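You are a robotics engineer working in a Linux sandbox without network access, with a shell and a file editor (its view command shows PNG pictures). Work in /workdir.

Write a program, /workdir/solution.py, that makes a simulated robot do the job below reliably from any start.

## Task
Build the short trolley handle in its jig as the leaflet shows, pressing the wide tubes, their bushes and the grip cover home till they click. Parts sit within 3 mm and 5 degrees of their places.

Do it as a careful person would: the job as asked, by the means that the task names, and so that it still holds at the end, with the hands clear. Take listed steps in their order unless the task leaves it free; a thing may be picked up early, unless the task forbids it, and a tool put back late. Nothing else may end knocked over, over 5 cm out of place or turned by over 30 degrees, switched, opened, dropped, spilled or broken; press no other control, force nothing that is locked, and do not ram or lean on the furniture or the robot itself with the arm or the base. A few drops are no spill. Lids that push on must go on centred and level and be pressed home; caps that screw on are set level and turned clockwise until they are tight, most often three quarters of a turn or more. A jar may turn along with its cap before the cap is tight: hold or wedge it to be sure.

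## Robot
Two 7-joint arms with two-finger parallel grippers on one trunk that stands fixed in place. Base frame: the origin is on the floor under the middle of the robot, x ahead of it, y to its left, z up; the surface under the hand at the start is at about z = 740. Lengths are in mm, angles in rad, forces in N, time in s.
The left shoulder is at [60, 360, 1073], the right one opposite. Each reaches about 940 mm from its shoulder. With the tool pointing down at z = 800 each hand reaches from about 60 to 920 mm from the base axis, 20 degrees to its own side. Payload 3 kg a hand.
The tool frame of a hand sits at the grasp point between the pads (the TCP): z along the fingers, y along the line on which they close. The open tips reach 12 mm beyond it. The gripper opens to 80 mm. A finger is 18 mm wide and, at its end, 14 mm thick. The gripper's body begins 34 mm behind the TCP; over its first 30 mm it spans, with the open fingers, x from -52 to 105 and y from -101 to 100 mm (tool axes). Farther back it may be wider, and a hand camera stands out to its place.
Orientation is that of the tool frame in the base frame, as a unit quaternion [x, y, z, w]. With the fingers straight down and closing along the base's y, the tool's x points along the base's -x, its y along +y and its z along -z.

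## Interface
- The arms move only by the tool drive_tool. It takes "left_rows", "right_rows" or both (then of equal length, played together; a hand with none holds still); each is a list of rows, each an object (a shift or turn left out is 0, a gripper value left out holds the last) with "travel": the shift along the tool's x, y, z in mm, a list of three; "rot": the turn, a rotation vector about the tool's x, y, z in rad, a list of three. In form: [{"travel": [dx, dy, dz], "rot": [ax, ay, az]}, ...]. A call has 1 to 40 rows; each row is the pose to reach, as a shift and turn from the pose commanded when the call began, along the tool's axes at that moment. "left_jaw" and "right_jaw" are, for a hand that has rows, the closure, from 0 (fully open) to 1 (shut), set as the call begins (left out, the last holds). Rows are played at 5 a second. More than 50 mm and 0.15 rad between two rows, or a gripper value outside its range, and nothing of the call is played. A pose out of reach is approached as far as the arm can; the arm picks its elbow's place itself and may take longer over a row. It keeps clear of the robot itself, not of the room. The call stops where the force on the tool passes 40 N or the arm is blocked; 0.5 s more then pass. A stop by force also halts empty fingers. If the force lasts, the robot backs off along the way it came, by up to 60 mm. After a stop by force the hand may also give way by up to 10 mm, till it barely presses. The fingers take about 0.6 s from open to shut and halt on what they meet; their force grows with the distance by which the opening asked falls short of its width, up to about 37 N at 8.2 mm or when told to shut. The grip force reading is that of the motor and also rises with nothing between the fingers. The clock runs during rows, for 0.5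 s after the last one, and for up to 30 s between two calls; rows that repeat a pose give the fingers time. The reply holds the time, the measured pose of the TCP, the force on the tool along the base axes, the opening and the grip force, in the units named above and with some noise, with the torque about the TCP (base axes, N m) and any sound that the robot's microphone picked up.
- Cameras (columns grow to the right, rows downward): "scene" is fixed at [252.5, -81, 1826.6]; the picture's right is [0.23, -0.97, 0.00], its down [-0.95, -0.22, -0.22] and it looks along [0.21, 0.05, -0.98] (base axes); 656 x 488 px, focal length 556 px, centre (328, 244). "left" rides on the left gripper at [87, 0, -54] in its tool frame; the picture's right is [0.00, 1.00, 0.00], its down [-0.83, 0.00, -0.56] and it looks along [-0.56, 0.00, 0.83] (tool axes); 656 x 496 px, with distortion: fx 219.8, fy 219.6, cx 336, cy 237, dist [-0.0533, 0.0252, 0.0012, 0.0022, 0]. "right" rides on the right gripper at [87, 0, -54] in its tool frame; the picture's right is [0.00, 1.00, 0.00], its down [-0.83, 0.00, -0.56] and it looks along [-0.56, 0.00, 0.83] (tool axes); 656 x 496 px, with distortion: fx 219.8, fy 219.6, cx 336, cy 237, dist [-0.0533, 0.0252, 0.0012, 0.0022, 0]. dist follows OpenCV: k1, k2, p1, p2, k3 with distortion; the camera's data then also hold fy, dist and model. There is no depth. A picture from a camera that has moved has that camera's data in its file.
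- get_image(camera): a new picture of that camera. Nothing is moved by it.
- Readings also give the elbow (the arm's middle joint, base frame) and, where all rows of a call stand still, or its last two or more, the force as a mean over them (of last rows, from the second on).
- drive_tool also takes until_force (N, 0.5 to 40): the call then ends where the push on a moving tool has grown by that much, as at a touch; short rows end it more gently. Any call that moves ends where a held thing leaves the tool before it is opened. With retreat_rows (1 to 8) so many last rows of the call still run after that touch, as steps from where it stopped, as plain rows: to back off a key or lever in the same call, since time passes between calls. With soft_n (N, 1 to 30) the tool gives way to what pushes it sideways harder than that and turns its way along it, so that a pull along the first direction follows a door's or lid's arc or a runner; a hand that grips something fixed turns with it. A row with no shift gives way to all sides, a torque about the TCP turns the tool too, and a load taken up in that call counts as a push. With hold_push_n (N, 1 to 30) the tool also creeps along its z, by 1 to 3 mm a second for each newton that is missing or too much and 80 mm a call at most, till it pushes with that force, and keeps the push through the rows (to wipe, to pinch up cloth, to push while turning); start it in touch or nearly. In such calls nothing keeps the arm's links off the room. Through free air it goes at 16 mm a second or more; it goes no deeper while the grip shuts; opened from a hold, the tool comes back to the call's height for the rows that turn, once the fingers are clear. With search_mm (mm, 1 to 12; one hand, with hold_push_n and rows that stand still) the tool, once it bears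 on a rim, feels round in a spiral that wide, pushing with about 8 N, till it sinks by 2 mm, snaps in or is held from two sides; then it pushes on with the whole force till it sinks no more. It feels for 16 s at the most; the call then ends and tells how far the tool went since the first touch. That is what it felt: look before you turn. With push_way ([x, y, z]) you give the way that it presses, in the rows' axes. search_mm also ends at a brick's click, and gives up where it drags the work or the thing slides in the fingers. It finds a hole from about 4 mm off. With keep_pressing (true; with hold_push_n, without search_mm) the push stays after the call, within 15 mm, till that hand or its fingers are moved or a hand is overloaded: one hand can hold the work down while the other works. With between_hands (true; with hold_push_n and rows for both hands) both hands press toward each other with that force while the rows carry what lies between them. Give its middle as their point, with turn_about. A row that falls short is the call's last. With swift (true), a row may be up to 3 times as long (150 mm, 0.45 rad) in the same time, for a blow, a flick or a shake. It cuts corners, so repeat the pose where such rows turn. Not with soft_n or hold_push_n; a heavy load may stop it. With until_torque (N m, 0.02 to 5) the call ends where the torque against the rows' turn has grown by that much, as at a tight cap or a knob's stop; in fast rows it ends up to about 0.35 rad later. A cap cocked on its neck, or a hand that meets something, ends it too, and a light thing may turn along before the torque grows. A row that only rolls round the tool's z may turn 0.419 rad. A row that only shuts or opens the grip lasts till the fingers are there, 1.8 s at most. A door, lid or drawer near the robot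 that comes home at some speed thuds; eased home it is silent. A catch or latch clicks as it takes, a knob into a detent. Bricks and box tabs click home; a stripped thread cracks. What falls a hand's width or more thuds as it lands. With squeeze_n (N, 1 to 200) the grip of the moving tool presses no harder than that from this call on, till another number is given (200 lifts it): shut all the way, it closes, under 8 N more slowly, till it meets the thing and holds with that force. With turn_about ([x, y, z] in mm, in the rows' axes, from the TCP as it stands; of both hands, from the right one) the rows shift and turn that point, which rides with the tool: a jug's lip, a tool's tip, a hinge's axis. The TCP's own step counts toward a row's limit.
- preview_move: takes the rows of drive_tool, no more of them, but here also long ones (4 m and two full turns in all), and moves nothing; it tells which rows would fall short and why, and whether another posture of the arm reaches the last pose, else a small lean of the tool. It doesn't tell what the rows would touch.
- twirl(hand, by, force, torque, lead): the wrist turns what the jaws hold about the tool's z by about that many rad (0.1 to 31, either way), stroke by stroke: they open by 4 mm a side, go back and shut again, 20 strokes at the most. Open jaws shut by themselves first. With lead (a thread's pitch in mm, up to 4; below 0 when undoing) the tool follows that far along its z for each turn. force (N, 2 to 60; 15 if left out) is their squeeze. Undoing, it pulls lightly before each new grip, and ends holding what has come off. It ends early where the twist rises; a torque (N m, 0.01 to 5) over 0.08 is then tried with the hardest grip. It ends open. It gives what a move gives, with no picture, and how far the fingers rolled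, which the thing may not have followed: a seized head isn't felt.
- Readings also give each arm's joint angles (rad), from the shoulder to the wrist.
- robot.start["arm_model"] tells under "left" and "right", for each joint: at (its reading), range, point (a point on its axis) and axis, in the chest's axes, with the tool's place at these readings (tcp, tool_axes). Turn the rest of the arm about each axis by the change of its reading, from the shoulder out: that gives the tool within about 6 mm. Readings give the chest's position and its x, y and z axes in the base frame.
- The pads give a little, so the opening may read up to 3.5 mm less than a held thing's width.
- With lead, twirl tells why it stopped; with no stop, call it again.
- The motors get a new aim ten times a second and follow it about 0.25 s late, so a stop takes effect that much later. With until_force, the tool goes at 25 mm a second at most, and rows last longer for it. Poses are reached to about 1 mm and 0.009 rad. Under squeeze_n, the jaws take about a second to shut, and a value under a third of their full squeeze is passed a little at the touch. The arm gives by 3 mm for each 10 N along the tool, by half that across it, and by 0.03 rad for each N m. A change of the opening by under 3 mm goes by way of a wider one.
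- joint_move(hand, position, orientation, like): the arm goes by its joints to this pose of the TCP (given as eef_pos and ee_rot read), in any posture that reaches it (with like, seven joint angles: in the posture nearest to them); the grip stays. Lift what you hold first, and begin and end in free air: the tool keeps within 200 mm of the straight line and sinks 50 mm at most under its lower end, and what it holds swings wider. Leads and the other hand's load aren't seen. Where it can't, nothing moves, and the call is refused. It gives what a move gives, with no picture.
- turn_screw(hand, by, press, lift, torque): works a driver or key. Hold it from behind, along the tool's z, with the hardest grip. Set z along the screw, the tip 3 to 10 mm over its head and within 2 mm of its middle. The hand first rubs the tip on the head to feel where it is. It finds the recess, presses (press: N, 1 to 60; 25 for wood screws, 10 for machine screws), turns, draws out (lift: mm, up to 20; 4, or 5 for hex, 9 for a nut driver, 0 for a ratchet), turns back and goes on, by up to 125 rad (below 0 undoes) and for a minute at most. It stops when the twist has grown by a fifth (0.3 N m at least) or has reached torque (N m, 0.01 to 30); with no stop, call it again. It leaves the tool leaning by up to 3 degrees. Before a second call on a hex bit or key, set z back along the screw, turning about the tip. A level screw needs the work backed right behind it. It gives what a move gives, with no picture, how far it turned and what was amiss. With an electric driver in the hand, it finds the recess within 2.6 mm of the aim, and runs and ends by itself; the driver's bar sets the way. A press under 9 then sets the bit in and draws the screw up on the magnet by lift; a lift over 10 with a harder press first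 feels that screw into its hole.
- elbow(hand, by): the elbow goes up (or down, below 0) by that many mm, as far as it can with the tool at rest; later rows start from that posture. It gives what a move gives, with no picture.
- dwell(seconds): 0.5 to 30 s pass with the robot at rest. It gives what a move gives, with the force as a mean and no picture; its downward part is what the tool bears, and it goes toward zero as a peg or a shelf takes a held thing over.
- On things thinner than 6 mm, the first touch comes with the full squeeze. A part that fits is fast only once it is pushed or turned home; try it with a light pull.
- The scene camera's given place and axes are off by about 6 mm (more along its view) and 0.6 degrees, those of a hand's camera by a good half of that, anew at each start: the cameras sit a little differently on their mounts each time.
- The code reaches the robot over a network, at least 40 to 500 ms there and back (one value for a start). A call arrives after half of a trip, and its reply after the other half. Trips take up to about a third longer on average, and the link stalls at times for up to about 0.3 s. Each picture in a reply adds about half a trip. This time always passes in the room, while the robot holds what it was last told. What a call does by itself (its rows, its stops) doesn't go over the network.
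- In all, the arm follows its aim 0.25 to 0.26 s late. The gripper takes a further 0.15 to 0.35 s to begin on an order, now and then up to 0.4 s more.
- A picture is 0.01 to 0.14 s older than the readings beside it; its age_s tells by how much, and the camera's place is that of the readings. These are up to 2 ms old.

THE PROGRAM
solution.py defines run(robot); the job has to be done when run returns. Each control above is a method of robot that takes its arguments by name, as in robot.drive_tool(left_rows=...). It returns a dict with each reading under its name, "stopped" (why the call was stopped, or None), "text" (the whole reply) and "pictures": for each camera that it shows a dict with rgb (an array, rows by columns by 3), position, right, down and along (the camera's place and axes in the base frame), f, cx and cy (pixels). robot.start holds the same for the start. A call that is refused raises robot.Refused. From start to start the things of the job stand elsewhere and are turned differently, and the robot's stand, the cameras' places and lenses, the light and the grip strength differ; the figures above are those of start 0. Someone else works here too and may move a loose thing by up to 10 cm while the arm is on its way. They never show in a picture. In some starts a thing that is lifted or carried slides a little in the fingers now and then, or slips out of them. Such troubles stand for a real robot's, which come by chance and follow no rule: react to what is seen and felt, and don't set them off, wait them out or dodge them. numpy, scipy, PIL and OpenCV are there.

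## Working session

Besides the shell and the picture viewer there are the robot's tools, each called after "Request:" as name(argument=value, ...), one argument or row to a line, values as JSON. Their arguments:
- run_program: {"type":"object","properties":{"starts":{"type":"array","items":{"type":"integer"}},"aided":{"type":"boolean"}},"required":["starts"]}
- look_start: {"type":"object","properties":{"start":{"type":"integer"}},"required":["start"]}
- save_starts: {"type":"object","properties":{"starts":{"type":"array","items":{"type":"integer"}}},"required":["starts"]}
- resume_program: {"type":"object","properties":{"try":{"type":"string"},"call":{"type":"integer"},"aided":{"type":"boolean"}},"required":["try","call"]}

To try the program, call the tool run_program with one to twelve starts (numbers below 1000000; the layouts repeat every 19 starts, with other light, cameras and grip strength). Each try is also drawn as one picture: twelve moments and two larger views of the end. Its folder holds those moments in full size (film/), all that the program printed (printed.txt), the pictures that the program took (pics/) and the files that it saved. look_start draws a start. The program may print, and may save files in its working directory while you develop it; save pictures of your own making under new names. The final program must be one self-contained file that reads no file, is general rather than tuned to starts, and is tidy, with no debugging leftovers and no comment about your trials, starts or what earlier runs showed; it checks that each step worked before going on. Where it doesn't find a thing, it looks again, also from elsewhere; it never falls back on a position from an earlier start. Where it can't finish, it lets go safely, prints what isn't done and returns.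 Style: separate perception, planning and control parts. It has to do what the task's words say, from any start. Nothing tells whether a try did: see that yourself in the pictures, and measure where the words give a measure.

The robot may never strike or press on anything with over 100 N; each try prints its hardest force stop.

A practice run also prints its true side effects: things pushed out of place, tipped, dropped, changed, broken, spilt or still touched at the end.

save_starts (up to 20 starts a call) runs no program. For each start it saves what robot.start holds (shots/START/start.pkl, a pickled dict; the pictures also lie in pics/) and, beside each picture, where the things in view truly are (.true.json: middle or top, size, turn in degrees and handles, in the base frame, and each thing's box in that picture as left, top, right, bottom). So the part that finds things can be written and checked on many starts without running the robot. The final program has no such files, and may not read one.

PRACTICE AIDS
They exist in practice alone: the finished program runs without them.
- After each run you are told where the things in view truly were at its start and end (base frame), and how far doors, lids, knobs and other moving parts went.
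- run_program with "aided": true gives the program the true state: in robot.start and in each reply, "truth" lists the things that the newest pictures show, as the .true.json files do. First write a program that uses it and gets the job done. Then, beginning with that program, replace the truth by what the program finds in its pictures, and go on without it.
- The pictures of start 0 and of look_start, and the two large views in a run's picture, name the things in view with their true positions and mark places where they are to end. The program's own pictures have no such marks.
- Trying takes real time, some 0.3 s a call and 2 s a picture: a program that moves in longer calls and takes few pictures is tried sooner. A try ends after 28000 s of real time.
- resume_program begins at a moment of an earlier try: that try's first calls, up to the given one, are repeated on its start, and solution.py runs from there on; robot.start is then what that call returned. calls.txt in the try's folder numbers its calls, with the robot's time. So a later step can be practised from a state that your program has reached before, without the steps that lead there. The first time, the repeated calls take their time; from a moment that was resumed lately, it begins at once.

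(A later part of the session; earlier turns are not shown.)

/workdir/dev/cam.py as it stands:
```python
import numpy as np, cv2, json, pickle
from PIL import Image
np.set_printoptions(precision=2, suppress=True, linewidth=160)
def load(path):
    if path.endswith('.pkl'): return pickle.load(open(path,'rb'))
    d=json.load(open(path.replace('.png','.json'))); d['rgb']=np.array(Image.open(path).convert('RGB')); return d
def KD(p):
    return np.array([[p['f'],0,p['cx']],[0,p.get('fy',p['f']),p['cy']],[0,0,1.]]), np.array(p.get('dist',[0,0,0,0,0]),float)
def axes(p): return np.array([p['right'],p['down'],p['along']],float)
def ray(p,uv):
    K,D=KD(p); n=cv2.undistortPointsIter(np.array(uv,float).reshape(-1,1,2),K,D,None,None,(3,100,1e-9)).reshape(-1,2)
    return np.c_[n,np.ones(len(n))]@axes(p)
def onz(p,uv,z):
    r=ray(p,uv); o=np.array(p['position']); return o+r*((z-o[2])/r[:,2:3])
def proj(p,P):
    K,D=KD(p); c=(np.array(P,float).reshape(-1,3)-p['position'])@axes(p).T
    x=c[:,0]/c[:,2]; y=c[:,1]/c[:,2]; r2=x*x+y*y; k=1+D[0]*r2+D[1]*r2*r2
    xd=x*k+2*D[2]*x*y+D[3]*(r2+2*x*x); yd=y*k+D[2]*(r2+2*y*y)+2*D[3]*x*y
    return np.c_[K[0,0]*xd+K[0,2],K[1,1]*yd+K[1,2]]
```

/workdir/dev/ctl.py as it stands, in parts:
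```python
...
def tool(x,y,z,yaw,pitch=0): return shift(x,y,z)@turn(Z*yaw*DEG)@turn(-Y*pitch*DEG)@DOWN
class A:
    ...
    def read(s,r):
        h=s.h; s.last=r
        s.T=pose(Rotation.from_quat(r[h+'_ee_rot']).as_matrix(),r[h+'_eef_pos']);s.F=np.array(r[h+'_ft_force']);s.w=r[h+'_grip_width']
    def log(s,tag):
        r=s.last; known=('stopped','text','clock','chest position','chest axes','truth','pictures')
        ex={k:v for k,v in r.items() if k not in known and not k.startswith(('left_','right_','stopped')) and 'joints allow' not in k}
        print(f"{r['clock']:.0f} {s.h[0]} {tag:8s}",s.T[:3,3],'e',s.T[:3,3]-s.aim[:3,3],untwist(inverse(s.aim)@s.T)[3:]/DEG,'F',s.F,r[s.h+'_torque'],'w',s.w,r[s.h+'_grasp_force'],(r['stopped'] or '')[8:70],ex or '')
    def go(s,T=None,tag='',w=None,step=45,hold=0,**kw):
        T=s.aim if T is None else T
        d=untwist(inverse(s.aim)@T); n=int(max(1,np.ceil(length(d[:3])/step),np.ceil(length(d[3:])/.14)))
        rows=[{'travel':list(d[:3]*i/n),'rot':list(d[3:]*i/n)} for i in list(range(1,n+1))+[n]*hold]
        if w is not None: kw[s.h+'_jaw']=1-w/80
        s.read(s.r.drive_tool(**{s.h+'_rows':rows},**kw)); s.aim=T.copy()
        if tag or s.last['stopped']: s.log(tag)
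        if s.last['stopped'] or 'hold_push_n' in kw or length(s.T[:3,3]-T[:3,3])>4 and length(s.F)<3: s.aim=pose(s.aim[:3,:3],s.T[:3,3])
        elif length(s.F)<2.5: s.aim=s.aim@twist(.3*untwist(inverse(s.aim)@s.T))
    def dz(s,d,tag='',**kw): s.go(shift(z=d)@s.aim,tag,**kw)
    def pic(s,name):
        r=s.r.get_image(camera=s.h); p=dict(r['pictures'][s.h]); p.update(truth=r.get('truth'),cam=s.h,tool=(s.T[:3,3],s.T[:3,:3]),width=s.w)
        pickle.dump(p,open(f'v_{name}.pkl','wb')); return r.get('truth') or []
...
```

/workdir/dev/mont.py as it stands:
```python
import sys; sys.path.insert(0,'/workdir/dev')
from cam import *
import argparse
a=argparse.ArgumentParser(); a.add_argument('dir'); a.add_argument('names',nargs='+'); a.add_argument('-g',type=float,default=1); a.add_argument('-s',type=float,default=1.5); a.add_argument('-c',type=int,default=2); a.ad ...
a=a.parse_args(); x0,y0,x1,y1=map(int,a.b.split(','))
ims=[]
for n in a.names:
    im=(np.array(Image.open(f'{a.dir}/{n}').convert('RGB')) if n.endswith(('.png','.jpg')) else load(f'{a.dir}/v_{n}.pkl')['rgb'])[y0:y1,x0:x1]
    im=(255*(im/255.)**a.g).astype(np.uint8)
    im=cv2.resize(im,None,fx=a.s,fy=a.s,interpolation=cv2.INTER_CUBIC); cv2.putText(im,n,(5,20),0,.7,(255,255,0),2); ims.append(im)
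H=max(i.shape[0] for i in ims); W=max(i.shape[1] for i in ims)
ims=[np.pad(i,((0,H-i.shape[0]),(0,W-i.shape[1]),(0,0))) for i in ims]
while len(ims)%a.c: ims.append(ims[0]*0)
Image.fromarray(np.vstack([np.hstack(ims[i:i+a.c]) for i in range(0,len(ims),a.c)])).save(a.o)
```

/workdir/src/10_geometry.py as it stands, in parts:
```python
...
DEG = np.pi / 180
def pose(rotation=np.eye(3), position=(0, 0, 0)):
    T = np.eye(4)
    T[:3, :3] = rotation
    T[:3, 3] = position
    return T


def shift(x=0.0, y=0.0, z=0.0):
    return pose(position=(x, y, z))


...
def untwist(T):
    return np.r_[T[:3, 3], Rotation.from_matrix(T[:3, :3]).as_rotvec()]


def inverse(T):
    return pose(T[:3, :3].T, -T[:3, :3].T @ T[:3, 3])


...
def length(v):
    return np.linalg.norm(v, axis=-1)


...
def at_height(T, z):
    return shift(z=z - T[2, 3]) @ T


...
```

View /workdir/runs/010_start3/film.png

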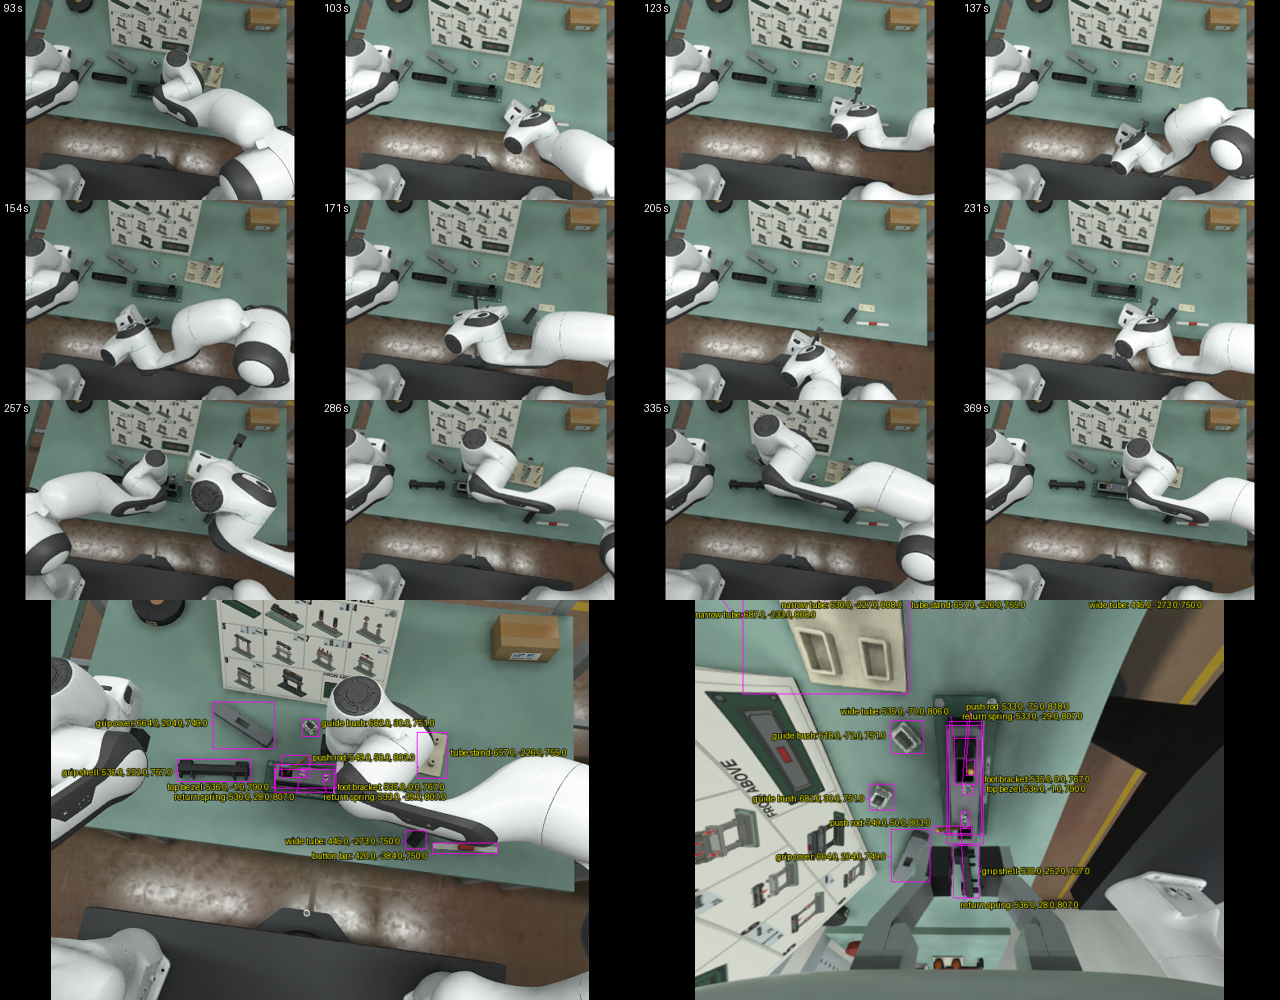

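```bash
cd /workdir; mkdir -p keep/r10; cp runs/010_start3/v_*.pkl keep/r10/
sed -i "s/'right_','stopped'))/'right_','stop'))/; s/\[8:70\]/[28:60]/" dev/ctl.py
cat > dev/e8.py <<'E'
def show(tr,*names):
    for t in tr:
        if any(n in t['name'] for n in names) and t['centre'][2]>810: print('   TRUE',t['name'],t['centre'],t['yaw'],t['tilt'],t['foot_top_z'])
def near(tr,name,x,y): return min((t for t in tr if name in t['name']),key=lambda t:np.hypot(t['centre'][0]-x,t['centre'][1]-y))
def pick(a,x,y,z,yaw,w,name,H=930,**kw):
    a.go(at_height(a.aim,H)); a.go(tool(x,y,H,yaw),w=w+16); a.go(tool(x,y,max(z+40,860),yaw)); t=near(a.pic(name+'_look'),name,x,y); x,y=t['centre'][:2]
    if name not in('rod','return'): yaw+=(t['yaw']-yaw+90)%180-90
    a.go(tool(x,y,z+30,yaw)); a.go(tool(x,y,z+4,yaw)); a.go(tool(x,y,z,yaw)); a.pic(name+'_at')
    a.go(None,w=0,**kw); a.go(tool(x,y,H,yaw),'lifted'); a.pic(name+'_held')
    assert a.w>2
def down(a,y,yaw,H,z):
    a.go(tool(535,y,H,yaw))
    for d in (10,4,0): a.go(tool(535,y,z+d,yaw))
    assert a.w>2
def run(robot):
    L=A(robot,'left');R=A(robot,'right')
    pick(L,419,268,755,-96,40,'foot',900); down(L,0,-90,900,773)
    L.go(tool(535,0,760,-90),'touch',step=2,until_force=8); L.go(None,w=56); L.dz(120); L.go(tool(480,350,950,-90))
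    for x,y,yaw,yy in [(712,-20,39,70),(627,-130,44,-70)]:
        pick(R,x,y,810,yaw,20,'wide',940); down(R,yy,90,940,857); R.go(tool(535,yy,828,90),'touch',step=2,until_force=12); R.go(None,w=36); R.dz(60)
    for x,y,yaw,yy in [(414,-67,110,70),(734,-306,178,-70)]:
        pick(R,x,y,763.5,yaw,22,'bush',930); down(R,yy,90,930,872.5); R.go(tool(535,yy,852,90),'touch',step=2,until_force=12); R.go(None,w=38); R.dz(50)
    for x,y,yy in [(576,-276,70),(636,-274,-70)]:
        pick(R,x,y,860,92,14,'narrow',1000); down(R,yy,90,1000,976); R.go(tool(535,yy,872,90),'touch',step=4,until_force=8); R.go(None,w=30); R.dz(50)
    R.go(tool(480,-350,1000,90))
    pick(L,505,308,753.5,-88,40,'bezel',960); down(L,0,-90,960,904); L.pic('bezel_pre')
    L.go(tool(535,0,855,-90),'touch',step=3,until_force=5);L.go(tool(535,0,855,-90),'touch',step=3,until_force=8)
    L.go(None,w=56); L.dz(60); show(L.pic('bezel_in'),'bezel','narrow','bush')
    pick(L,577,226,766,-92,34,'shell',980); down(L,0,-90,980,916); L.log('pre'); show(L.pic('shell_pre'),'shell')
    L.go(tool(535,0,893,-90),'touch',step=2,until_force=5);L.go(tool(535,0,893,-90),'touch',step=2,until_force=10)
    L.go(None,w=50); L.dz(50); show(L.pic('shell_in'),'shell','narrow')
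    L.go(tool(480,350,1000,-90))
    R.go(tool(535,0,960,90)); R.pic('shell_in_r')
    for k,(x,y,yaw,yy) in enumerate([(460,-271,0,30),(786,-329,180,-30)]):
        pick(R,x,y,765,yaw,12,'return',980); down(R,yy,90,980,931); R.log('pre'); show(R.pic('spring_pre%d'%k),'return')
        R.go(tool(535,yy,917.5,90),'touch',step=2,until_force=3); R.pic('spring_low')
        R.go(None,w=24); R.dz(30); show(R.pic('spring_in%d'%k),'return','shell')
    for k,(x,y,yy) in enumerate([(579,-336,70),(639,-334,-70)]):
        pick(R,x,y,854,92,6,'rod',1040); down(R,yy,90,1040,999); R.log('pre'); show(R.pic('rod_pre%d'%k),'rod')
        R.go(tool(535,yy,985,90),'enter',step=2,until_force=3);R.go(tool(535,yy,919.5,90),'touch',step=4,until_force=3); R.pic('rod_low')
        R.go(None,w=14); R.dz(30); show(R.pic('rod_in%d'%k),'rod','shell')
    pick(R,444,-226,760,-6,14,'bar',980); down(R,0,90,980,942); R.log('pre'); show(R.pic('bar_pre'),'bar')
    R.go(tool(535,0,925,90),'touch',step=2,until_force=2); R.go(None,w=26); R.dz(30); show(R.pic('bar_in'),'bar','rod','return','shell'); R.go(tool(480,-350,1000,90))
    pick(L,677,150,756,-112,34,'cover',1000); down(L,0,-90,1000,952); L.log('pre'); show(L.pic('cover_pre'),'cover')
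    L.go(tool(535,0,915,-90),'touch',step=2,until_force=3)
    for i in range(12):
        L.dz(-1.5,'press',hold=1)
        if L.F[2]>22: break
    L.go(pose(L.aim[:3,:3],L.T[:3,3])); L.go(None,w=50); L.dz(50); show(L.pic('cover_in'),'')
E
cat src/10_geometry.py dev/ctl.py dev/e8.py > solution.py
```

```text
(no output)
```

Request:
run_program(
  starts=[0],
  aided=true,
)

```text
start 0: the program ran to its end; ended at 447 s after 309 calls; force stops 0; side effects: none; picture: runs/011_start0/film.png
truly, at the start (base frame, mm): foot bracket middle [419.0, 268.0, 757.0], turned -96.0 degrees; top bezel middle [505.0, 308.0, 746.0], turned -88.0 degrees; grip shell middle [577.0, 226.0, 762.0], turned 88.0 degrees; button bar middle [444.0, -226.0, 750.0], turned 174.0 degrees; narrow tube middle [576.0, -276.0, 808.0], turned -88.0 degrees; push rod middle [579.0, -336.0, 800.0], turned -88.0 degrees; return spring middle [460.0, -271.0, 751.0], turned 56.0 degrees; narrow tube middle [636.0, -274.0, 808.0], turned -88.0 degrees; push rod middle [639.0, -334.0, 800.0], turned -88.0 degrees; return spring middle [786.0, -329.0, 751.0], turned -7.0 degrees; grip cover middle [677.0, 150.0, 749.0], turned 68.0 degrees; wide tube middle [627.0, -130.0, 780.0], turned -136.0 degrees; guide bush middle [414.0, -67.0, 751.0], turned 110.0 degrees; wide tube middle [712.0, -20.0, 780.0], turned 39.0 degrees; guide bush middle [734.0, -306.0, 751.0], turned 178.0 degrees; spring stand middle [495.0, -352.0, 748.0], turned -90.0 degrees
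truly, at the end (base frame, mm): foot bracket middle [536.0, -1.0, 767.0], turned -90.0 degrees; top bezel middle [535.0, 0.0, 854.0], turned -90.0 degrees; grip shell middle [536.0, -1.0, 896.0], turned 90.0 degrees; button bar middle [542.0, -1.0, 915.0], turned -91.0 degrees; push rod middle [527.0, 22.0, 910.0], turned 1.0 degrees; grip cover middle [543.0, -1.0, 920.0], turned 92.0 degrees; wide tube middle [536.0, -71.0, 806.0], turned -90.0 degrees; guide bush middle [536.0, -71.0, 849.0], turned 90.0 degrees; spring stand middle [495.0, -352.0, 748.0], turned -90.0 degrees; tube stand middle [606.0, -271.0, 755.0], turned -88.0 degrees; leaflet middle [883.0, -30.0, 873.0], turned -83.0 degrees
.0, 25.0, 915.0] 177.0 90 [911.0, 918.0]
   TRUE return spring [535.0, 29.0, 901.0] 144.0 0 [890.0, 912.0]
   TRUE push rod [535.0, -69.0, 858.0] -90.0 1 [806.0, 911.0]
   TRUE return spring [535.0, -31.0, 901.0] -92.0 0 [890.0, 912.0]
422 l lifted   [ 674.1  151.6 1001.6] e [-2.9  1.6  1.6] [ 0.06 -0.09  0.17] F [ 0.3 -0.1 -0.6] [-0.03, 0.04, 0.01] w 33.5 36.9  
428 l pre      [535.8  -1.3 951.9] e [ 0.56 -0.91 -0.07] [0. 0. 0.] F [-0.9 -0.1  0.2] [-0.03, -0.07, 0.01] w 33.5 36.9  
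   TRUE grip cover [536.0, -3.0, 945.0] 90.0 0 [935.0, 955.0]
432 l touch    [537.6  -0.9 934.3] e [ 2.6 -0.9 19.3] [ 0.   -0.16  0.16] F [-0.8 -0.7  0.7] [-0.03, 0.01, -0.03] w 33.5 37.3 ): the force on the tool changed 
433 l press    [536.8  -1.2 933.9] e [-0.8 -0.3  1.1] [ 0.   -0.16  0.08] F [0.1 0.4 1.9] [-0.11, 0.02, -0.02] w 33.5 36.7  
435 l press    [537.4  -0.9 933.7] e [0.04 0.09 2.07] [ 0.08 -0.19  0.06] F [ 0.  -0.1  5.9] [-0.07, 0.11, -0.03] w 33.5 37.2  
436 l press    [537.5  -1.4 933.7] e [ 0.14 -0.41  3.57] [ 0.08 -0.19  0.06] F [-1.6  1.   9.3] [-0.03, 0.15, -0.02] w 33.5 36.8  
437 l press    [537.6  -1.3 933.6] e [ 0.24 -0.31  4.97] [ 0.08 -0.19  0.06] F [-0.5  0.  12. ] [0.01, 0.18, 0.0] w 33.5 37.5  
439 l press    [537.8  -1.5 933.7] e [ 0.44 -0.51  6.57] [ 0.08 -0.19  0.06] F [-2.4  1.4 15.5] [0.04, 0.29, -0.03] w 33.5 37.0  
440 l press    [538.   -1.8 933.6] e [ 0.64 -0.81  7.97] [ 0.08 -0.19 -0.02] F [-1.8  1.9 18.1] [0.04, 0.26, 0.03] w 33.5 37.4  
441 l press    [538.3  -1.9 933.6] e [ 0.94 -0.91  9.47] [ 0.08 -0.19 -0.02] F [-2.3  3.  20.6] [0.03, 0.33, -0.01] w 33.5 37.0  
443 l press    [538.8  -1.9 933.7] e [ 1.44 -0.91 11.07] [ 0.24 -0.19 -0.02] F [-2.8  2.1 22.4] [0.08, 0.4, 0.03] w 33.5 36.9  
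   TRUE top bezel [535.0, 0.0, 854.0] -90.0 0 [848.0, 860.0]
   TRUE grip shell [536.0, -1.0, 896.0] 90.0 0 [874.0, 918.0]
   TRUE button bar [542.0, -1.0, 915.0] -91.0 130 [903.0, 927.0]
   TRUE narrow tube [536.0, 69.0, 826.0] -90.0 0 [766.0, 886.0]
   TRUE push rod [527.0, 22.0, 910.0] 1.0 109 [889.0, 931.0]
   TRUE return spring [537.0, 29.0, 901.0] 144.0 2 [890.0, 912.0]
   TRUE narrow tube [536.0, -71.0, 826.0] -90.0 0 [766.0, 886.0]
   TRUE push rod [535.0, -70.0, 858.0] -90.0 1 [806.0, 911.0]
   TRUE return spring [536.0, -31.0, 901.0] -92.0 0 [890.0, 912.0]
   TRUE grip cover [543.0, -1.0, 920.0] 92.0 28 [902.0, 938.0]
   TRUE guide bush [536.0, 69.0, 849.0] 90.0 0 [838.0, 860.0]
   TRUE guide bush [536.0, -71.0, 849.0] 90.0 0 [838.0, 860.0]
```

```bash
cd /workdir; mkdir -p keep/r11; cp runs/011_start0/v_*.pkl keep/r11/; grep -v lifted runs/011_start0/printed.txt | cut -c1-170 | head -56;  python dev/mont.py keep/r11 shell_pre spring_pre0 rod_pre0 rod_in0 rod_pre1 rod_low bar_pre cover_pre -g 0.7 -s 1.5 -c 4 -b 170,0,500,430
```

```text
24 l touch    [533.9  -1.  768.4] e [-1.1 -1.   8.4] [-0.16 -0.32 -0.32] F [ 0.1 -0.5  0. ] [-0.09, 0.04, 0.03] w 39.6 37.1 : the force on the tool changed  
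52 r touch    [534.3  69.5 851.6] e [-0.7 -0.5 23.6] [ 0.08 -0.08  0.08] F [ 1.1 -1.4  1.6] [-0.07, -0.03, -0.03] w 19.4 36.5 ): the force on the tool changed 
76 r touch    [536.4 -69.8 853.9] e [ 1.4  0.2 25.9] [ 0.    0.16 -0.16] F [ 0.8 -1.2  0.2] [-0.01, -0.01, 0.0] w 19.5 36.9 ): the force on the tool changed 
100 r touch    [535.7  71.  868.7] e [ 0.7  1.  16.7] [0.08 0.08 0.08] F [-1.1 -1.3 -0.7] [-0.04, 0.02, -0.04] w 21.0 37.2 ): the force on the tool changed {'heard': 'sna
127 r touch    [535.5 -70.  861.2] e [0.5 0.  9.2] [0.   0.16 0.16] F [ 0.3 -2.9  0.9] [-0.04, -0.01, 0.02] w 21.3 37.2 ): the force on the tool changed {'heard': 'snap'}
156 r touch    [534.4  70.2 878.1] e [-0.6  0.2  6.1] [-0.16 -0.16 -0.16] F [ 0.6 -0.6  1. ] [-0.01, -0.05, -0.02] w 13.8 37.3 d): the force on the tool change 
184 r touch    [534.4 -70.4 878.1] e [-0.6 -0.4  6.1] [-0.16  0.    0.16] F [-0.3  0.4  0.1] [0.03, 0.02, -0.01] w 13.6 37.6 d): the force on the tool change 
213 l touch    [535.9  -0.8 872.1] e [ 0.9 -0.8 17.1] [ 0.32 -0.32 -0.08] F [-0.4  0.7 -0.5] [-0.05, -0.01, 0.01] w 39.4 37.2 ): the force on the tool changed 
215 l touch    [535.    0.5 861.9] e [0.  0.5 6.9] [ 0.16  0.16 -0.16] F [0.7 0.  1. ] [-0.03, -0.05, -0.01] w 39.4 37.3 : the force on the tool changed  {'heard': 'snap'
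   TRUE top bezel [535.0, 0.0, 854.0] -90.0 0 [848.0, 860.0]
   TRUE narrow tube [535.0, 70.0, 826.0] -90.0 0 [766.0, 886.0]
   TRUE narrow tube [535.0, -70.0, 826.0] -90.0 0 [766.0, 886.0]
   TRUE guide bush [535.0, 70.0, 849.0] 90.0 0 [838.0, 860.0]
   TRUE guide bush [535.0, -70.0, 849.0] 90.0 0 [838.0, 860.0]
239 l pre      [535.4   0.8 915.1] e [ 0.28  0.56 -0.63] [ 0.   -0.23  0.11] F [-0.1 -0.8 -1.1] [0.01, -0.02, -0.05] w 33.2 37.0  
   TRUE grip shell [535.0, 0.0, 911.0] 90.0 1 [888.0, 934.0]
243 l touch    [534.5  -0.7 900.9] e [-0.5 -0.7  7.9] [-0.    0.16  0.16] F [-0.1  0.8 -0.1] [0.05, -0.03, 0.02] w 33.2 37.1 ): the force on the tool changed 
245 l touch    [535.4  -0.9 900.5] e [ 0.4 -0.9  7.5] [-0.16  0.32  0.  ] F [-0.5  0.4 -0.2] [0.04, -0.01, 0.01] w 33.2 36.9 : the force on the tool changed  
   TRUE grip shell [535.0, -1.0, 896.0] 90.0 0 [874.0, 918.0]
   TRUE narrow tube [535.0, 70.0, 826.0] -90.0 0 [766.0, 886.0]
   TRUE narrow tube [535.0, -70.0, 826.0] -90.0 0 [766.0, 886.0]
277 r pre      [534.5  30.  931.8] e [-0.35  0.    0.56] [-0.11  0.   -0.  ] F [0.9 0.1 1.3] [-0.01, 0.0, -0.01] w 11.9 36.8  
   TRUE return spring [534.0, 30.0, 917.0] 145.0 1 [906.0, 928.0]
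280 r touch    [536.   29.7 918.5] e [ 1.  -0.3  1. ] [-0.16  0.   -0.  ] F [ 0.1 -0.3  0.1] [-0.01, -0.03, 0.01] w 11.9 36.8  
   TRUE grip shell [535.0, -1.0, 896.0] 90.0 0 [874.0, 918.0]
   TRUE return spring [535.0, 29.0, 901.0] 145.0 0 [890.0, 912.0]
306 r pre      [536.5 -32.3 929.8] e [ 1.05 -1.61 -0.84] [0.06 0.17 0.11] F [ 0.2 -0.6  0.5] [-0.04, 0.01, 0.0] w 11.6 37.1  
   TRUE return spring [535.0, 29.0, 901.0] 145.0 0 [890.0, 912.0]
   TRUE return spring [536.0, -31.0, 915.0] -92.0 0 [904.0, 926.0]
309 r touch    [535.7 -31.9 917.6] e [ 0.7 -1.9  0.1] [0.08 0.08 0.16] F [-0.1  0.4  0.7] [0.0, 0.0, 0.02] w 11.6 37.0  
   TRUE grip shell [535.0, -1.0, 896.0] 90.0 0 [874.0, 918.0]
   TRUE return spring [535.0, 29.0, 901.0] 145.0 0 [890.0, 912.0]
   TRUE return spring [536.0, -31.0, 901.0] -92.0 0 [890.0, 912.0]
335 r pre      [534.8  70.1 999.5] e [-0.14  0.07  0.35] [-0.   -0.11 -0.11] F [-0.1 -0.1  0.2] [-0.02, -0.02, 0.03] w 4.7 37.6  
   TRUE push rod [535.0, 72.0, 946.0] -89.0 0 [894.0, 999.0]
337 r enter    [534.3  70.3 995.7] e [-0.7  0.3 10.7] [-0.   -0.16 -0.16] F [ 0.  -0.6  0.4] [-0.04, -0.03, 0.01] w 4.7 37.2 ): the force on the tool changed 
339 r touch    [534.4  70.3 995.6] e [-0.6  0.3 76.1] [-0.   -0.16 -0.16] F [-0.2 -0.5  0.4] [-0.04, 0.0, 0.03] w 4.7 37.2 ): the force on the tool changed 
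   TRUE grip shell [535.0, -1.0, 896.0] 90.0 0 [874.0, 918.0]
   TRUE push rod [533.0, 24.0, 915.0] 179.0 90 [911.0, 918.0]
366 r pre      [535.1 -70.1 998.5] e [ 0.07 -0.07 -0.35] [-0.   -0.11  0.23] F [-0.1  0.4  0.6] [-0.01, 0.02, -0.01] w 4.8 36.9  
   TRUE push rod [533.0, 24.0, 915.0] 179.0 90 [911.0, 918.0]
   TRUE push rod [535.0, -69.0, 945.0] -90.0 1 [892.0, 997.0]
369 r enter    [535.3 -69.8 986. ] e [0.3 0.2 1. ] [-0.   -0.16  0.32] F [-1.1 -0.2 -0.5] [-0.01, 0.03, -0.02] w 4.8 37.0  
373 r touch    [534.4 -69.9 920.2] e [-0.6  0.1  0.7] [-0.   -0.16  0.16] F [ 0.  -0.4 -0.3] [-0.02, 0.01, -0.02] w 4.8 37.4  
   TRUE grip shell [535.0, 0.0, 896.0] 90.0 0 [874.0, 918.0]
   TRUE push rod [533.0, 24.0, 915.0] 179.0 90 [911.0, 918.0]
   TRUE push rod [535.0, -69.0, 858.0] -90.0 0 [806.0, 911.0]
399 r pre      [533.9  -1.4 941.4] e [-0.77 -0.98 -0.42] [ 0.11 -0.11  0.06] F [-0.3 -0.8  0. ] [-0.02, -0.03, 0.01] w 13.3 37.1  
   TRUE button bar [534.0, 0.0, 930.0] -90.0 1 [919.0, 940.0]
401 r touch    [534.7   0.3 939.6] e [-0.3  0.3 14.6] [ 0.16 -0.16  0.08] F [-0.6 -0.7  1.1] [0.04, -0.02, -0.04] w 13.3 37.3 ): the force on the tool changed 
   TRUE grip shell [535.0, 0.0, 896.0] 90.0 0 [874.0, 918.0]
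   TRUE button bar [541.0, 0.0, 924.0] -91.0 42 [910.0, 938.0]
   TRUE push rod [533.0, 25.0, 915.0] 177.0 90 [911.0, 918.0]
   TRUE return spring [535.0, 29.0, 901.0] 144.0 0 [890.0, 912.0]
   TRUE push rod [535.0, -69.0, 858.0] -90.0 1 [806.0, 911.0]
   TRUE return spring [535.0, -31.0, 901.0] -92.0 0 [890.0, 912.0]
```

View /workdir/pics/m.png

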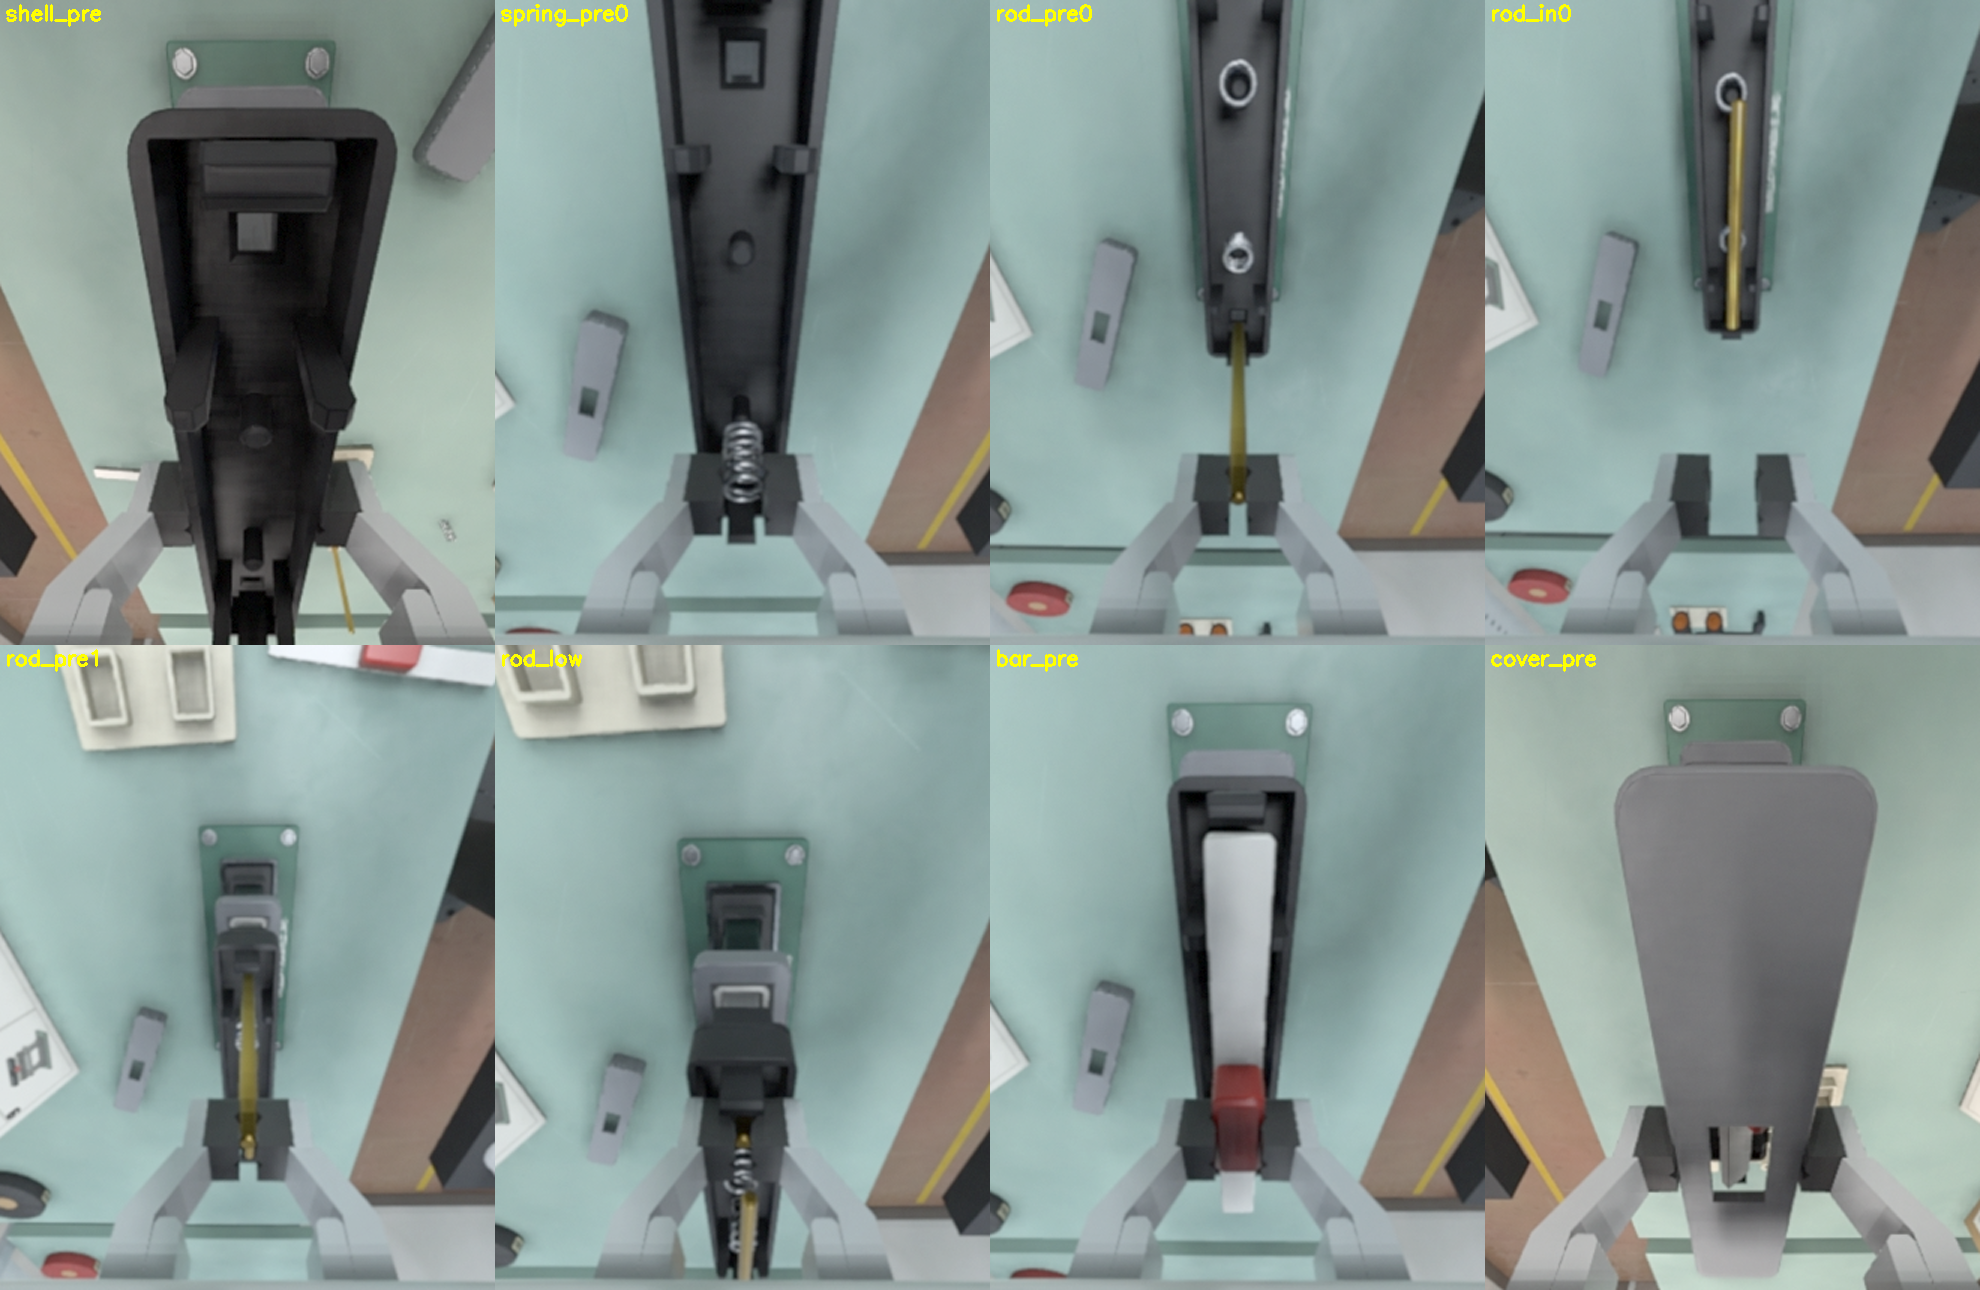

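```bash
cd /workdir; awk '$2>146 && $2<158' runs/011_start0/calls.txt; awk '$2>330 && $2<340' runs/011_start0/calls.txt
cat > dev/e9.py <<'E'
def settle(a,T):
    for i in range(5):
        a.go(T if i==0 else shift(*(T[:3,3]-a.T[:3,3])*.8)@a.aim)
        if length((T[:3,3]-a.T[:3,3])[:2])<.35: break
def run(robot):
    R=A(robot,'right')
    for name,kw in [('plain',dict(until_force=8)),('soft1',dict(until_force=8,soft_n=1)),('soft2',dict(until_force=8,soft_n=2)),('push',None)]:
        for dx,dy in [(0,0),(1,0),(-1,0),(0,1),(0,-1),(1.6,0),(-1.6,0),(0,1.6),(0,-1.6),(3,0)]:
            R.go(at_height(R.aim,976)); settle(R,tool(535+dx,70+dy,974.5,90)); p=R.T[:3,3]-[535,70,0]
            if kw: R.dz(-10,step=1.5,**kw)
            else: R.go(None,hold=3,hold_push_n=5,soft_n=1.5)
            print('>>',name,p,'->',R.T[:3,3]-[535,70,0],untwist(inverse(tool(0,0,0,90))@R.T)[3:]/DEG,R.F,bool(R.last['stopped']))
    print(R.last['text'])
E
cat src/10_geometry.py dev/ctl.py dev/e9.py > solution.py
```

```text
103 146.1 s drive_tool
104 147.2 s drive_tool
105 148.3 s drive_tool
106 149.4 s drive_tool
107 155.5 s drive_tool
108 157.0 s drive_tool
227 331.4 s drive_tool
228 332.7 s drive_tool
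229 333.8 s drive_tool
230 334.9 s drive_tool
231 335.4 s get_image
232 337.3 s drive_tool
233 338.7 s drive_tool
234 339.1 s get_image
```

```bash
cd /workdir; sed -i "s/if tag or s.last\['stopped'\]: s.log(tag)/if tag or (s.last['stopped'] and 'until_force' not in kw): s.log(tag)/" dev/ctl.py; cat src/10_geometry.py dev/ctl.py dev/e9.py > solution.py
```

```text
(no output)
```

Request:
resume_program(
  try="011_start0",
  call=106,
)

```text
start 0: the program ran to its end; ended at 434 s after 212 calls; force stops 0; side effects: th inner0 is still touched; picture: runs/012_start0/film.png
truly, at the start (base frame, mm): foot bracket middle [419.0, 268.0, 757.0], turned -96.0 degrees; top bezel middle [505.0, 308.0, 746.0], turned -88.0 degrees; grip shell middle [577.0, 226.0, 762.0], turned 88.0 degrees; button bar middle [444.0, -226.0, 750.0], turned 174.0 degrees; narrow tube middle [576.0, -276.0, 808.0], turned -88.0 degrees; push rod middle [579.0, -336.0, 800.0], turned -88.0 degrees; return spring middle [460.0, -271.0, 751.0], turned 56.0 degrees; narrow tube middle [636.0, -274.0, 808.0], turned -88.0 degrees; push rod middle [639.0, -334.0, 800.0], turned -88.0 degrees; return spring middle [786.0, -329.0, 751.0], turned -7.0 degrees; grip cover middle [677.0, 150.0, 749.0], turned 68.0 degrees; wide tube middle [627.0, -130.0, 780.0], turned -136.0 degrees; guide bush middle [414.0, -67.0, 751.0], turned 110.0 degrees; wide tube middle [712.0, -20.0, 780.0], turned 39.0 degrees; guide bush middle [734.0, -306.0, 751.0], turned 178.0 degrees; spring stand middle [495.0, -352.0, 748.0], turned -90.0 degrees
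truly, at the end (base frame, mm): foot bracket middle [535.0, 0.0, 767.0], turned -90.0 degrees; top bezel middle [505.0, 308.0, 746.0], turned -88.0 degrees; grip shell middle [577.0, 226.0, 762.0], turned 88.0 degrees; button bar middle [444.0, -226.0, 750.0], turned 174.0 degrees; narrow tube middle [537.0, 69.0, 914.0], turned -90.0 degrees; push rod middle [579.0, -336.0, 800.0], turned -88.0 degrees; return spring middle [460.0, -271.0, 751.0], turned 56.0 degrees; narrow tube middle [636.0, -274.0, 808.0], turned -88.0 degrees; push rod middle [639.0, -334.0, 800.0], turned -88.0 degrees; return spring middle [786.0, -329.0, 751.0], turned -7.0 degrees; grip cover middle [677.0, 150.0, 749.0], turned 68.0 degrees; wide tube middle [536.0, -71.0, 806.0], turned -90.0 degrees; guide bush middle [537.0, 70.0, 849.0], turned 90.0 degrees; wide tube middle [536.0, 70.0, 806.0], turned 90.0 degrees; guide bush middle [536.0, -70.0, 849.0], turned 90.0 degrees; leaflet middle [883.0, -30.0, 873.0], turned -83.0 degrees
74.8] -> [ -0.9  -0.2 964.8] [-0.   -0.16  0.16] [ 0.4 -0.4  0.1] False
>> soft2 [ -0.2   0.4 973.7] -> [ -0.4   1.  963.9] [-0.16  0.   -0.16] [-0.5 -0.5  0. ] False
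>> soft2 [  0.2  -1.  974.3] -> [  0.4  -0.9 964.8] [-0.08 -0.24  0.16] [-0.5  0.6 -0.4] False
>> soft2 [  2.3  -0.1 974.2] -> [  2.1  -0.7 964.5] [-0.08  0.08 -0.32] [-0.6  0.2 -0.3] False
>> soft2 [ -1.8  -0.1 974.6] -> [ -2.1   0.1 964.4] [0.08 0.08 0.16] [0.4 0.  0.8] False
>> soft2 [  0.5   2.2 974. ] -> [  0.8   1.6 969.6] [0.   0.32 0.16] [ 0.6 -0.1  0.9] True
>> soft2 [ -0.2  -1.8 974.2] -> [ -0.1  -1.3 964.2] [-0.   -0.32  0.08] [ 0.2  1.8 -0.4] False
>> soft2 [  2.6   0.4 975.3] -> [  2.5   1.  970.1] [-0.16  0.    0.16] [0.  0.3 0.9] True
>> push [  0.   -0.3 974.7] -> [ -0.3   0.  965.9] [-0.   -0.16  0.16] [-0.4  0.3 -0.9] False
>> push [  1.4   0.5 974.5] -> [  1.    0.5 966. ] [0.   0.32 0.16] [ 0.  -0.6 -0.8] False
>> push [ -1.1   0.3 974.9] -> [ -0.7  -0.4 966.4] [-0.   -0.16 -0.4 ] [ 1.1  0.4 -0.5] False
>> push [  0.1   0.3 974.7] -> [  0.4   0.5 969.3] [-0.16  0.    0.16] [ 0.2 -1.8  6.1] False
>> push [  0.3  -1.  974.2] -> [  0.5  -0.8 966.3] [-0.08 -0.08  0.16] [-0.5  1.6 -0.7] False
>> push [  1.5   0.3 973.8] -> [  1.2   0.4 965.7] [-0.08 -0.08  0.16] [-0.1  0.5 -1.6] False
>> push [ -1.7   0.1 974.6] -> [ -2.3  -0.1 965.9] [ 0.   0.  -0.4] [-0.3 -0.9 -0.3] False
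>> push [ -0.2   1.5 973.6] -> [  0.3   1.3 965.7] [0.   0.49 0.16] [-0.5 -0.1 -1.1] False
>> push [  0.1  -2.3 974.9] -> [  0.1  -1.3 967.1] [-0.08 -0.4   0.08] [-0.6  2.3  0.8] False
>> push [  2.9  -0.2 974.6] -> [  2.7  -0.3 967. ] [-0.08 -0.08  0.16] [-0.5  0.5 -0.7] False
clock: 433.3
left_eef_pos: [482.2, 347.8, 951.2]
left_ee_rot: [0.707, 0.707, 0.001, -0.001]
left_ft_force: [0.7, -0.5, 0.0]
left_mean force: [0.08, -0.01, -0.27]
left_torque: [0.01, 0.0, 0.0]
left_grip_width: 55.7
left_grasp_force: 0.1
left_joint angles: [-0.033, -0.183, 0.063, 2.623, 0.016, 0.7, -1.553]
left_elbow: [81.6, 353.5, 1396.5]
right_eef_pos: [537.7, 69.7, 967.0]
right_ee_rot: [-0.706, 0.708, 0.001, 0.0]
right_ft_force: [-0.5, 0.5, -0.7]
right_mean force: [-0.24, -0.06, -0.28]
right_torque: [0.0, 0.06, -0.02]
right_grip_width: 13.5
right_grasp_force: 36.9
right_joint angles: [0.258, 0.443, 0.531, 1.806, -0.265, 0.963, -0.668]
right_elbow: [245.1, -266.2, 1327.7]
right joints allow a turn about the tool's z of: [2.967, -3.316]
chest position: [0.0, -0.0, 1073.1]
chest axes: [[1.0, 0.0, 0.0], [0.0, 1.0, 0.0], [0.0, 0.0, 1.0]]
```

```bash
cd /workdir; head -22 runs/012_start0/printed.txt | cut -c1-150
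```

```text
>> plain [  0.1   0.  973.4] -> [  0.    1.  963.4] [ 0.08 -0.41 -0.16] [-0.2 -0.3 -1. ] False
>> plain [  0.9  -0.4 974.2] -> [  1.5  -0.8 969.9] [ 0.16 -0.   -0.16] [-0.1  0.2  0.9] True
>> plain [ -1.    0.1 974.9] -> [ -0.7   0.3 964.3] [-0.16  0.16 -0.16] [ 1.3  0.4 -0.9] False
>> plain [ -0.2   0.7 974.4] -> [ -1.8   0.9 965.5] [0.   0.   0.16] [-0.4 -1.1 -0.2] False
>> plain [ -0.5  -0.9 974.8] -> [ -0.6  -1.  964.2] [-0.   -0.32  0.16] [1.  0.2 0.3] False
>> plain [  1.3   0.1 975.1] -> [  1.9  -0.3 965.1] [ 0.    0.16 -0.16] [-0.3  1.2 -0.3] False
>> plain [ -1.3   0.  975.8] -> [ -1.6  -0.5 965. ] [ 0.16 -0.   -0.16] [ 0.4  0.8 -0.4] False
>> plain [  0.7   1.3 974.6] -> [  0.7   2.  969.9] [ 0.08  0.24 -0.16] [ 0.  -0.4  0.3] True
>> plain [ -0.1  -2.1 974.2] -> [ -2.   -2.1 965.3] [-0.   -0.81  0.16] [ 0.3  1.5 -0.7] False
>> plain [  3.    0.2 974.6] -> [  2.7  -0.1 966.1] [ 0.08  0.08 -0.16] [ 0.2  0.1 -0.3] False
>> soft1 [  0.8   0.4 973.4] -> [  0.4   0.5 963.8] [ 0.08  0.08 -0.16] [ 0.1 -0.1  0.1] False
>> soft1 [  0.7   0.1 974.7] -> [  0.9  -0.1 964.7] [0.   0.16 0.32] [ 0.1  0.1 -0.1] False
>> soft1 [ -1.1  -0.5 975. ] -> [ -1.5  -0.4 964.7] [ 0.08  0.08 -0.16] [ 1.1  0.6 -0.6] False
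>> soft1 [  0.    1.3 974.6] -> [  0.5   1.8 969.8] [-0.08  0.41 -0.16] [-0.4 -0.4  1.3] True
>> soft1 [  0.   -0.7 975. ] -> [  0.4   0.  964.9] [ 0.08  0.24 -0.16] [-0.3  1.  -1.1] False
>> soft1 [  1.5  -0.1 974.9] -> [  1.4  -0.4 964.8] [-0.08 -0.08 -0.16] [-0.1 -0.2  0.3] False
>> soft1 [ -1.9   0.  973.9] -> [ -1.2  -0.2 964.7] [ 0.08 -0.08 -0.16] [0.8 0.2 0.2] False
>> soft1 [  0.    1.9 975.9] -> [  0.6   1.7 969.7] [-0.08  0.41  0.32] [ 0.3 -0.3  1.4] True
>> soft1 [ -0.2  -1.6 974.1] -> [  0.   -1.6 963.9] [-0.16 -0.49  0.16] [-0.7  1.8  0.8] False
>> soft1 [  2.4   0.6 974.5] -> [  2.4   0.7 969.9] [-0.08 -0.08 -0.32] [-0.1 -0.6  0.7] True
>> soft2 [  0.2   0.1 974.7] -> [  0.1   0.2 964.5] [-0.   -0.16 -0.32] [ 0.2 -1.2  0.2] False
>> soft2 [  0.7   0.1 975.5] -> [  0.5   0.2 964.7] [0.   0.49 0.16] [ 0.1 -0.1 -0.5] False
```

```bash
cd /workdir; python - <<'E'
s=open('dev/e8.py').read()
head=s[:s.index('def run(')]
body='''
def run(robot):
    L=A(robot,'left');R=A(robot,'right')
    def spy(n): return L.pic('spy_'+n)
    L.go(tool(400,300,900,-60,45))
    spy('rod0')
    R.go(tool(535,67.5,998,90)); R.go(tool(535,67.5,985,90),'enter',step=2,until_force=3,soft_n=2);R.go(at_height(R.aim,925),'touch',step=4,until_force=3,soft_n=2)
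    assert R.T[2,3]<940
    R.go(None,w=14); R.dz(30); show(R.pic('rod_in0'),'rod','shell')
    R.go(at_height(R.aim,1000)); G=tool(639,-334,850,60,25); R.go(at_height(G,1000),w=22); R.go(at_height(G,875)); R.go(at_height(G,854));R.go(G,'at'); R.pic('rodt_at'); R.go(None,'close',w=0); show(R.pic('rodt_closed'),'rod'); R.go(at_height(G,1040),'lifted'); show(R.pic('rodt_held'),'rod')
    G=tool(535,-70,1040,70,25); R.go(G)
    for z in (1005,999,996): R.go(at_height(G,z))
    R.log('pre'); tr=R.pic('rodt_pre'); show(tr,'rod'); spy('rod1')
    for dx,dy in [(0,0),(2,0),(-2,0),(0,2),(0,-2),(2,2),(-2,-2),(2,-2),(-2,2)]:
        R.go(shift(dx,dy)@at_height(G,995)); R.dz(-10,'enter',step=2,until_force=3,soft_n=2)
        if not R.last['stopped']: break
        R.dz(3)
    R.go(at_height(R.aim,935),'touch',step=4,until_force=3,soft_n=2)
    assert R.T[2,3]<940
    R.go(None,w=14); R.dz(30); show(R.pic('rod_in1'),'rod','shell'); spy('rods')
    pick(R,444,-226,760,-6,14,'bar',980); down(R,0,90,980,942); R.log('pre'); show(R.pic('bar_pre'),'bar'); spy('bar')
    for dx,dy in [(0,0),(1.5,0),(-1.5,0),(0,1.5),(0,-1.5)]:
        R.go(tool(535+dx,dy,942,90)); R.go(at_height(R.aim,925),'touch',step=2,until_force=2,soft_n=2)
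        if R.T[2,3]<935: break
        R.dz(3)
    R.go(None,w=26); R.dz(30); show(R.pic('bar_in'),'bar','rod','return','shell'); R.go(tool(400,-300,1000,60)); R.go(tool(400,-300,900,60,45))
    L.go(tool(450,300,1000,-90))
    pick(L,677,150,756,-112,34,'cover',1000); L.go(tool(535,0,1080,-90)); R.pic('cover_under'); down(L,0,-90,1000,952); L.log('pre'); show(L.pic('cover_pre'),'cover'); R.pic('spy_cover')
    for dx,dy in [(0,1.5),(0,0),(1.5,0),(-1.5,0),(0,-1.5)]:
        L.go(tool(535+dx,dy,940,-90)); L.go(at_height(L.aim,915),'touch',step=2,until_force=2,soft_n=2)
        if L.T[2,3]<925: break
        L.dz(3)
    for i in range(12):
        L.dz(-1,'press',hold=1)
        if L.F[2]>18: break
    L.go(pose(L.aim[:3,:3],L.T[:3,3])); L.go(None,w=50); L.dz(50); show(L.pic('cover_in'),''); R.pic('spy_done')
'''
open('dev/e10.py','w').write(head+body)
E
cat src/10_geometry.py dev/ctl.py dev/e10.py > solution.py
```

```text
(no output)
```

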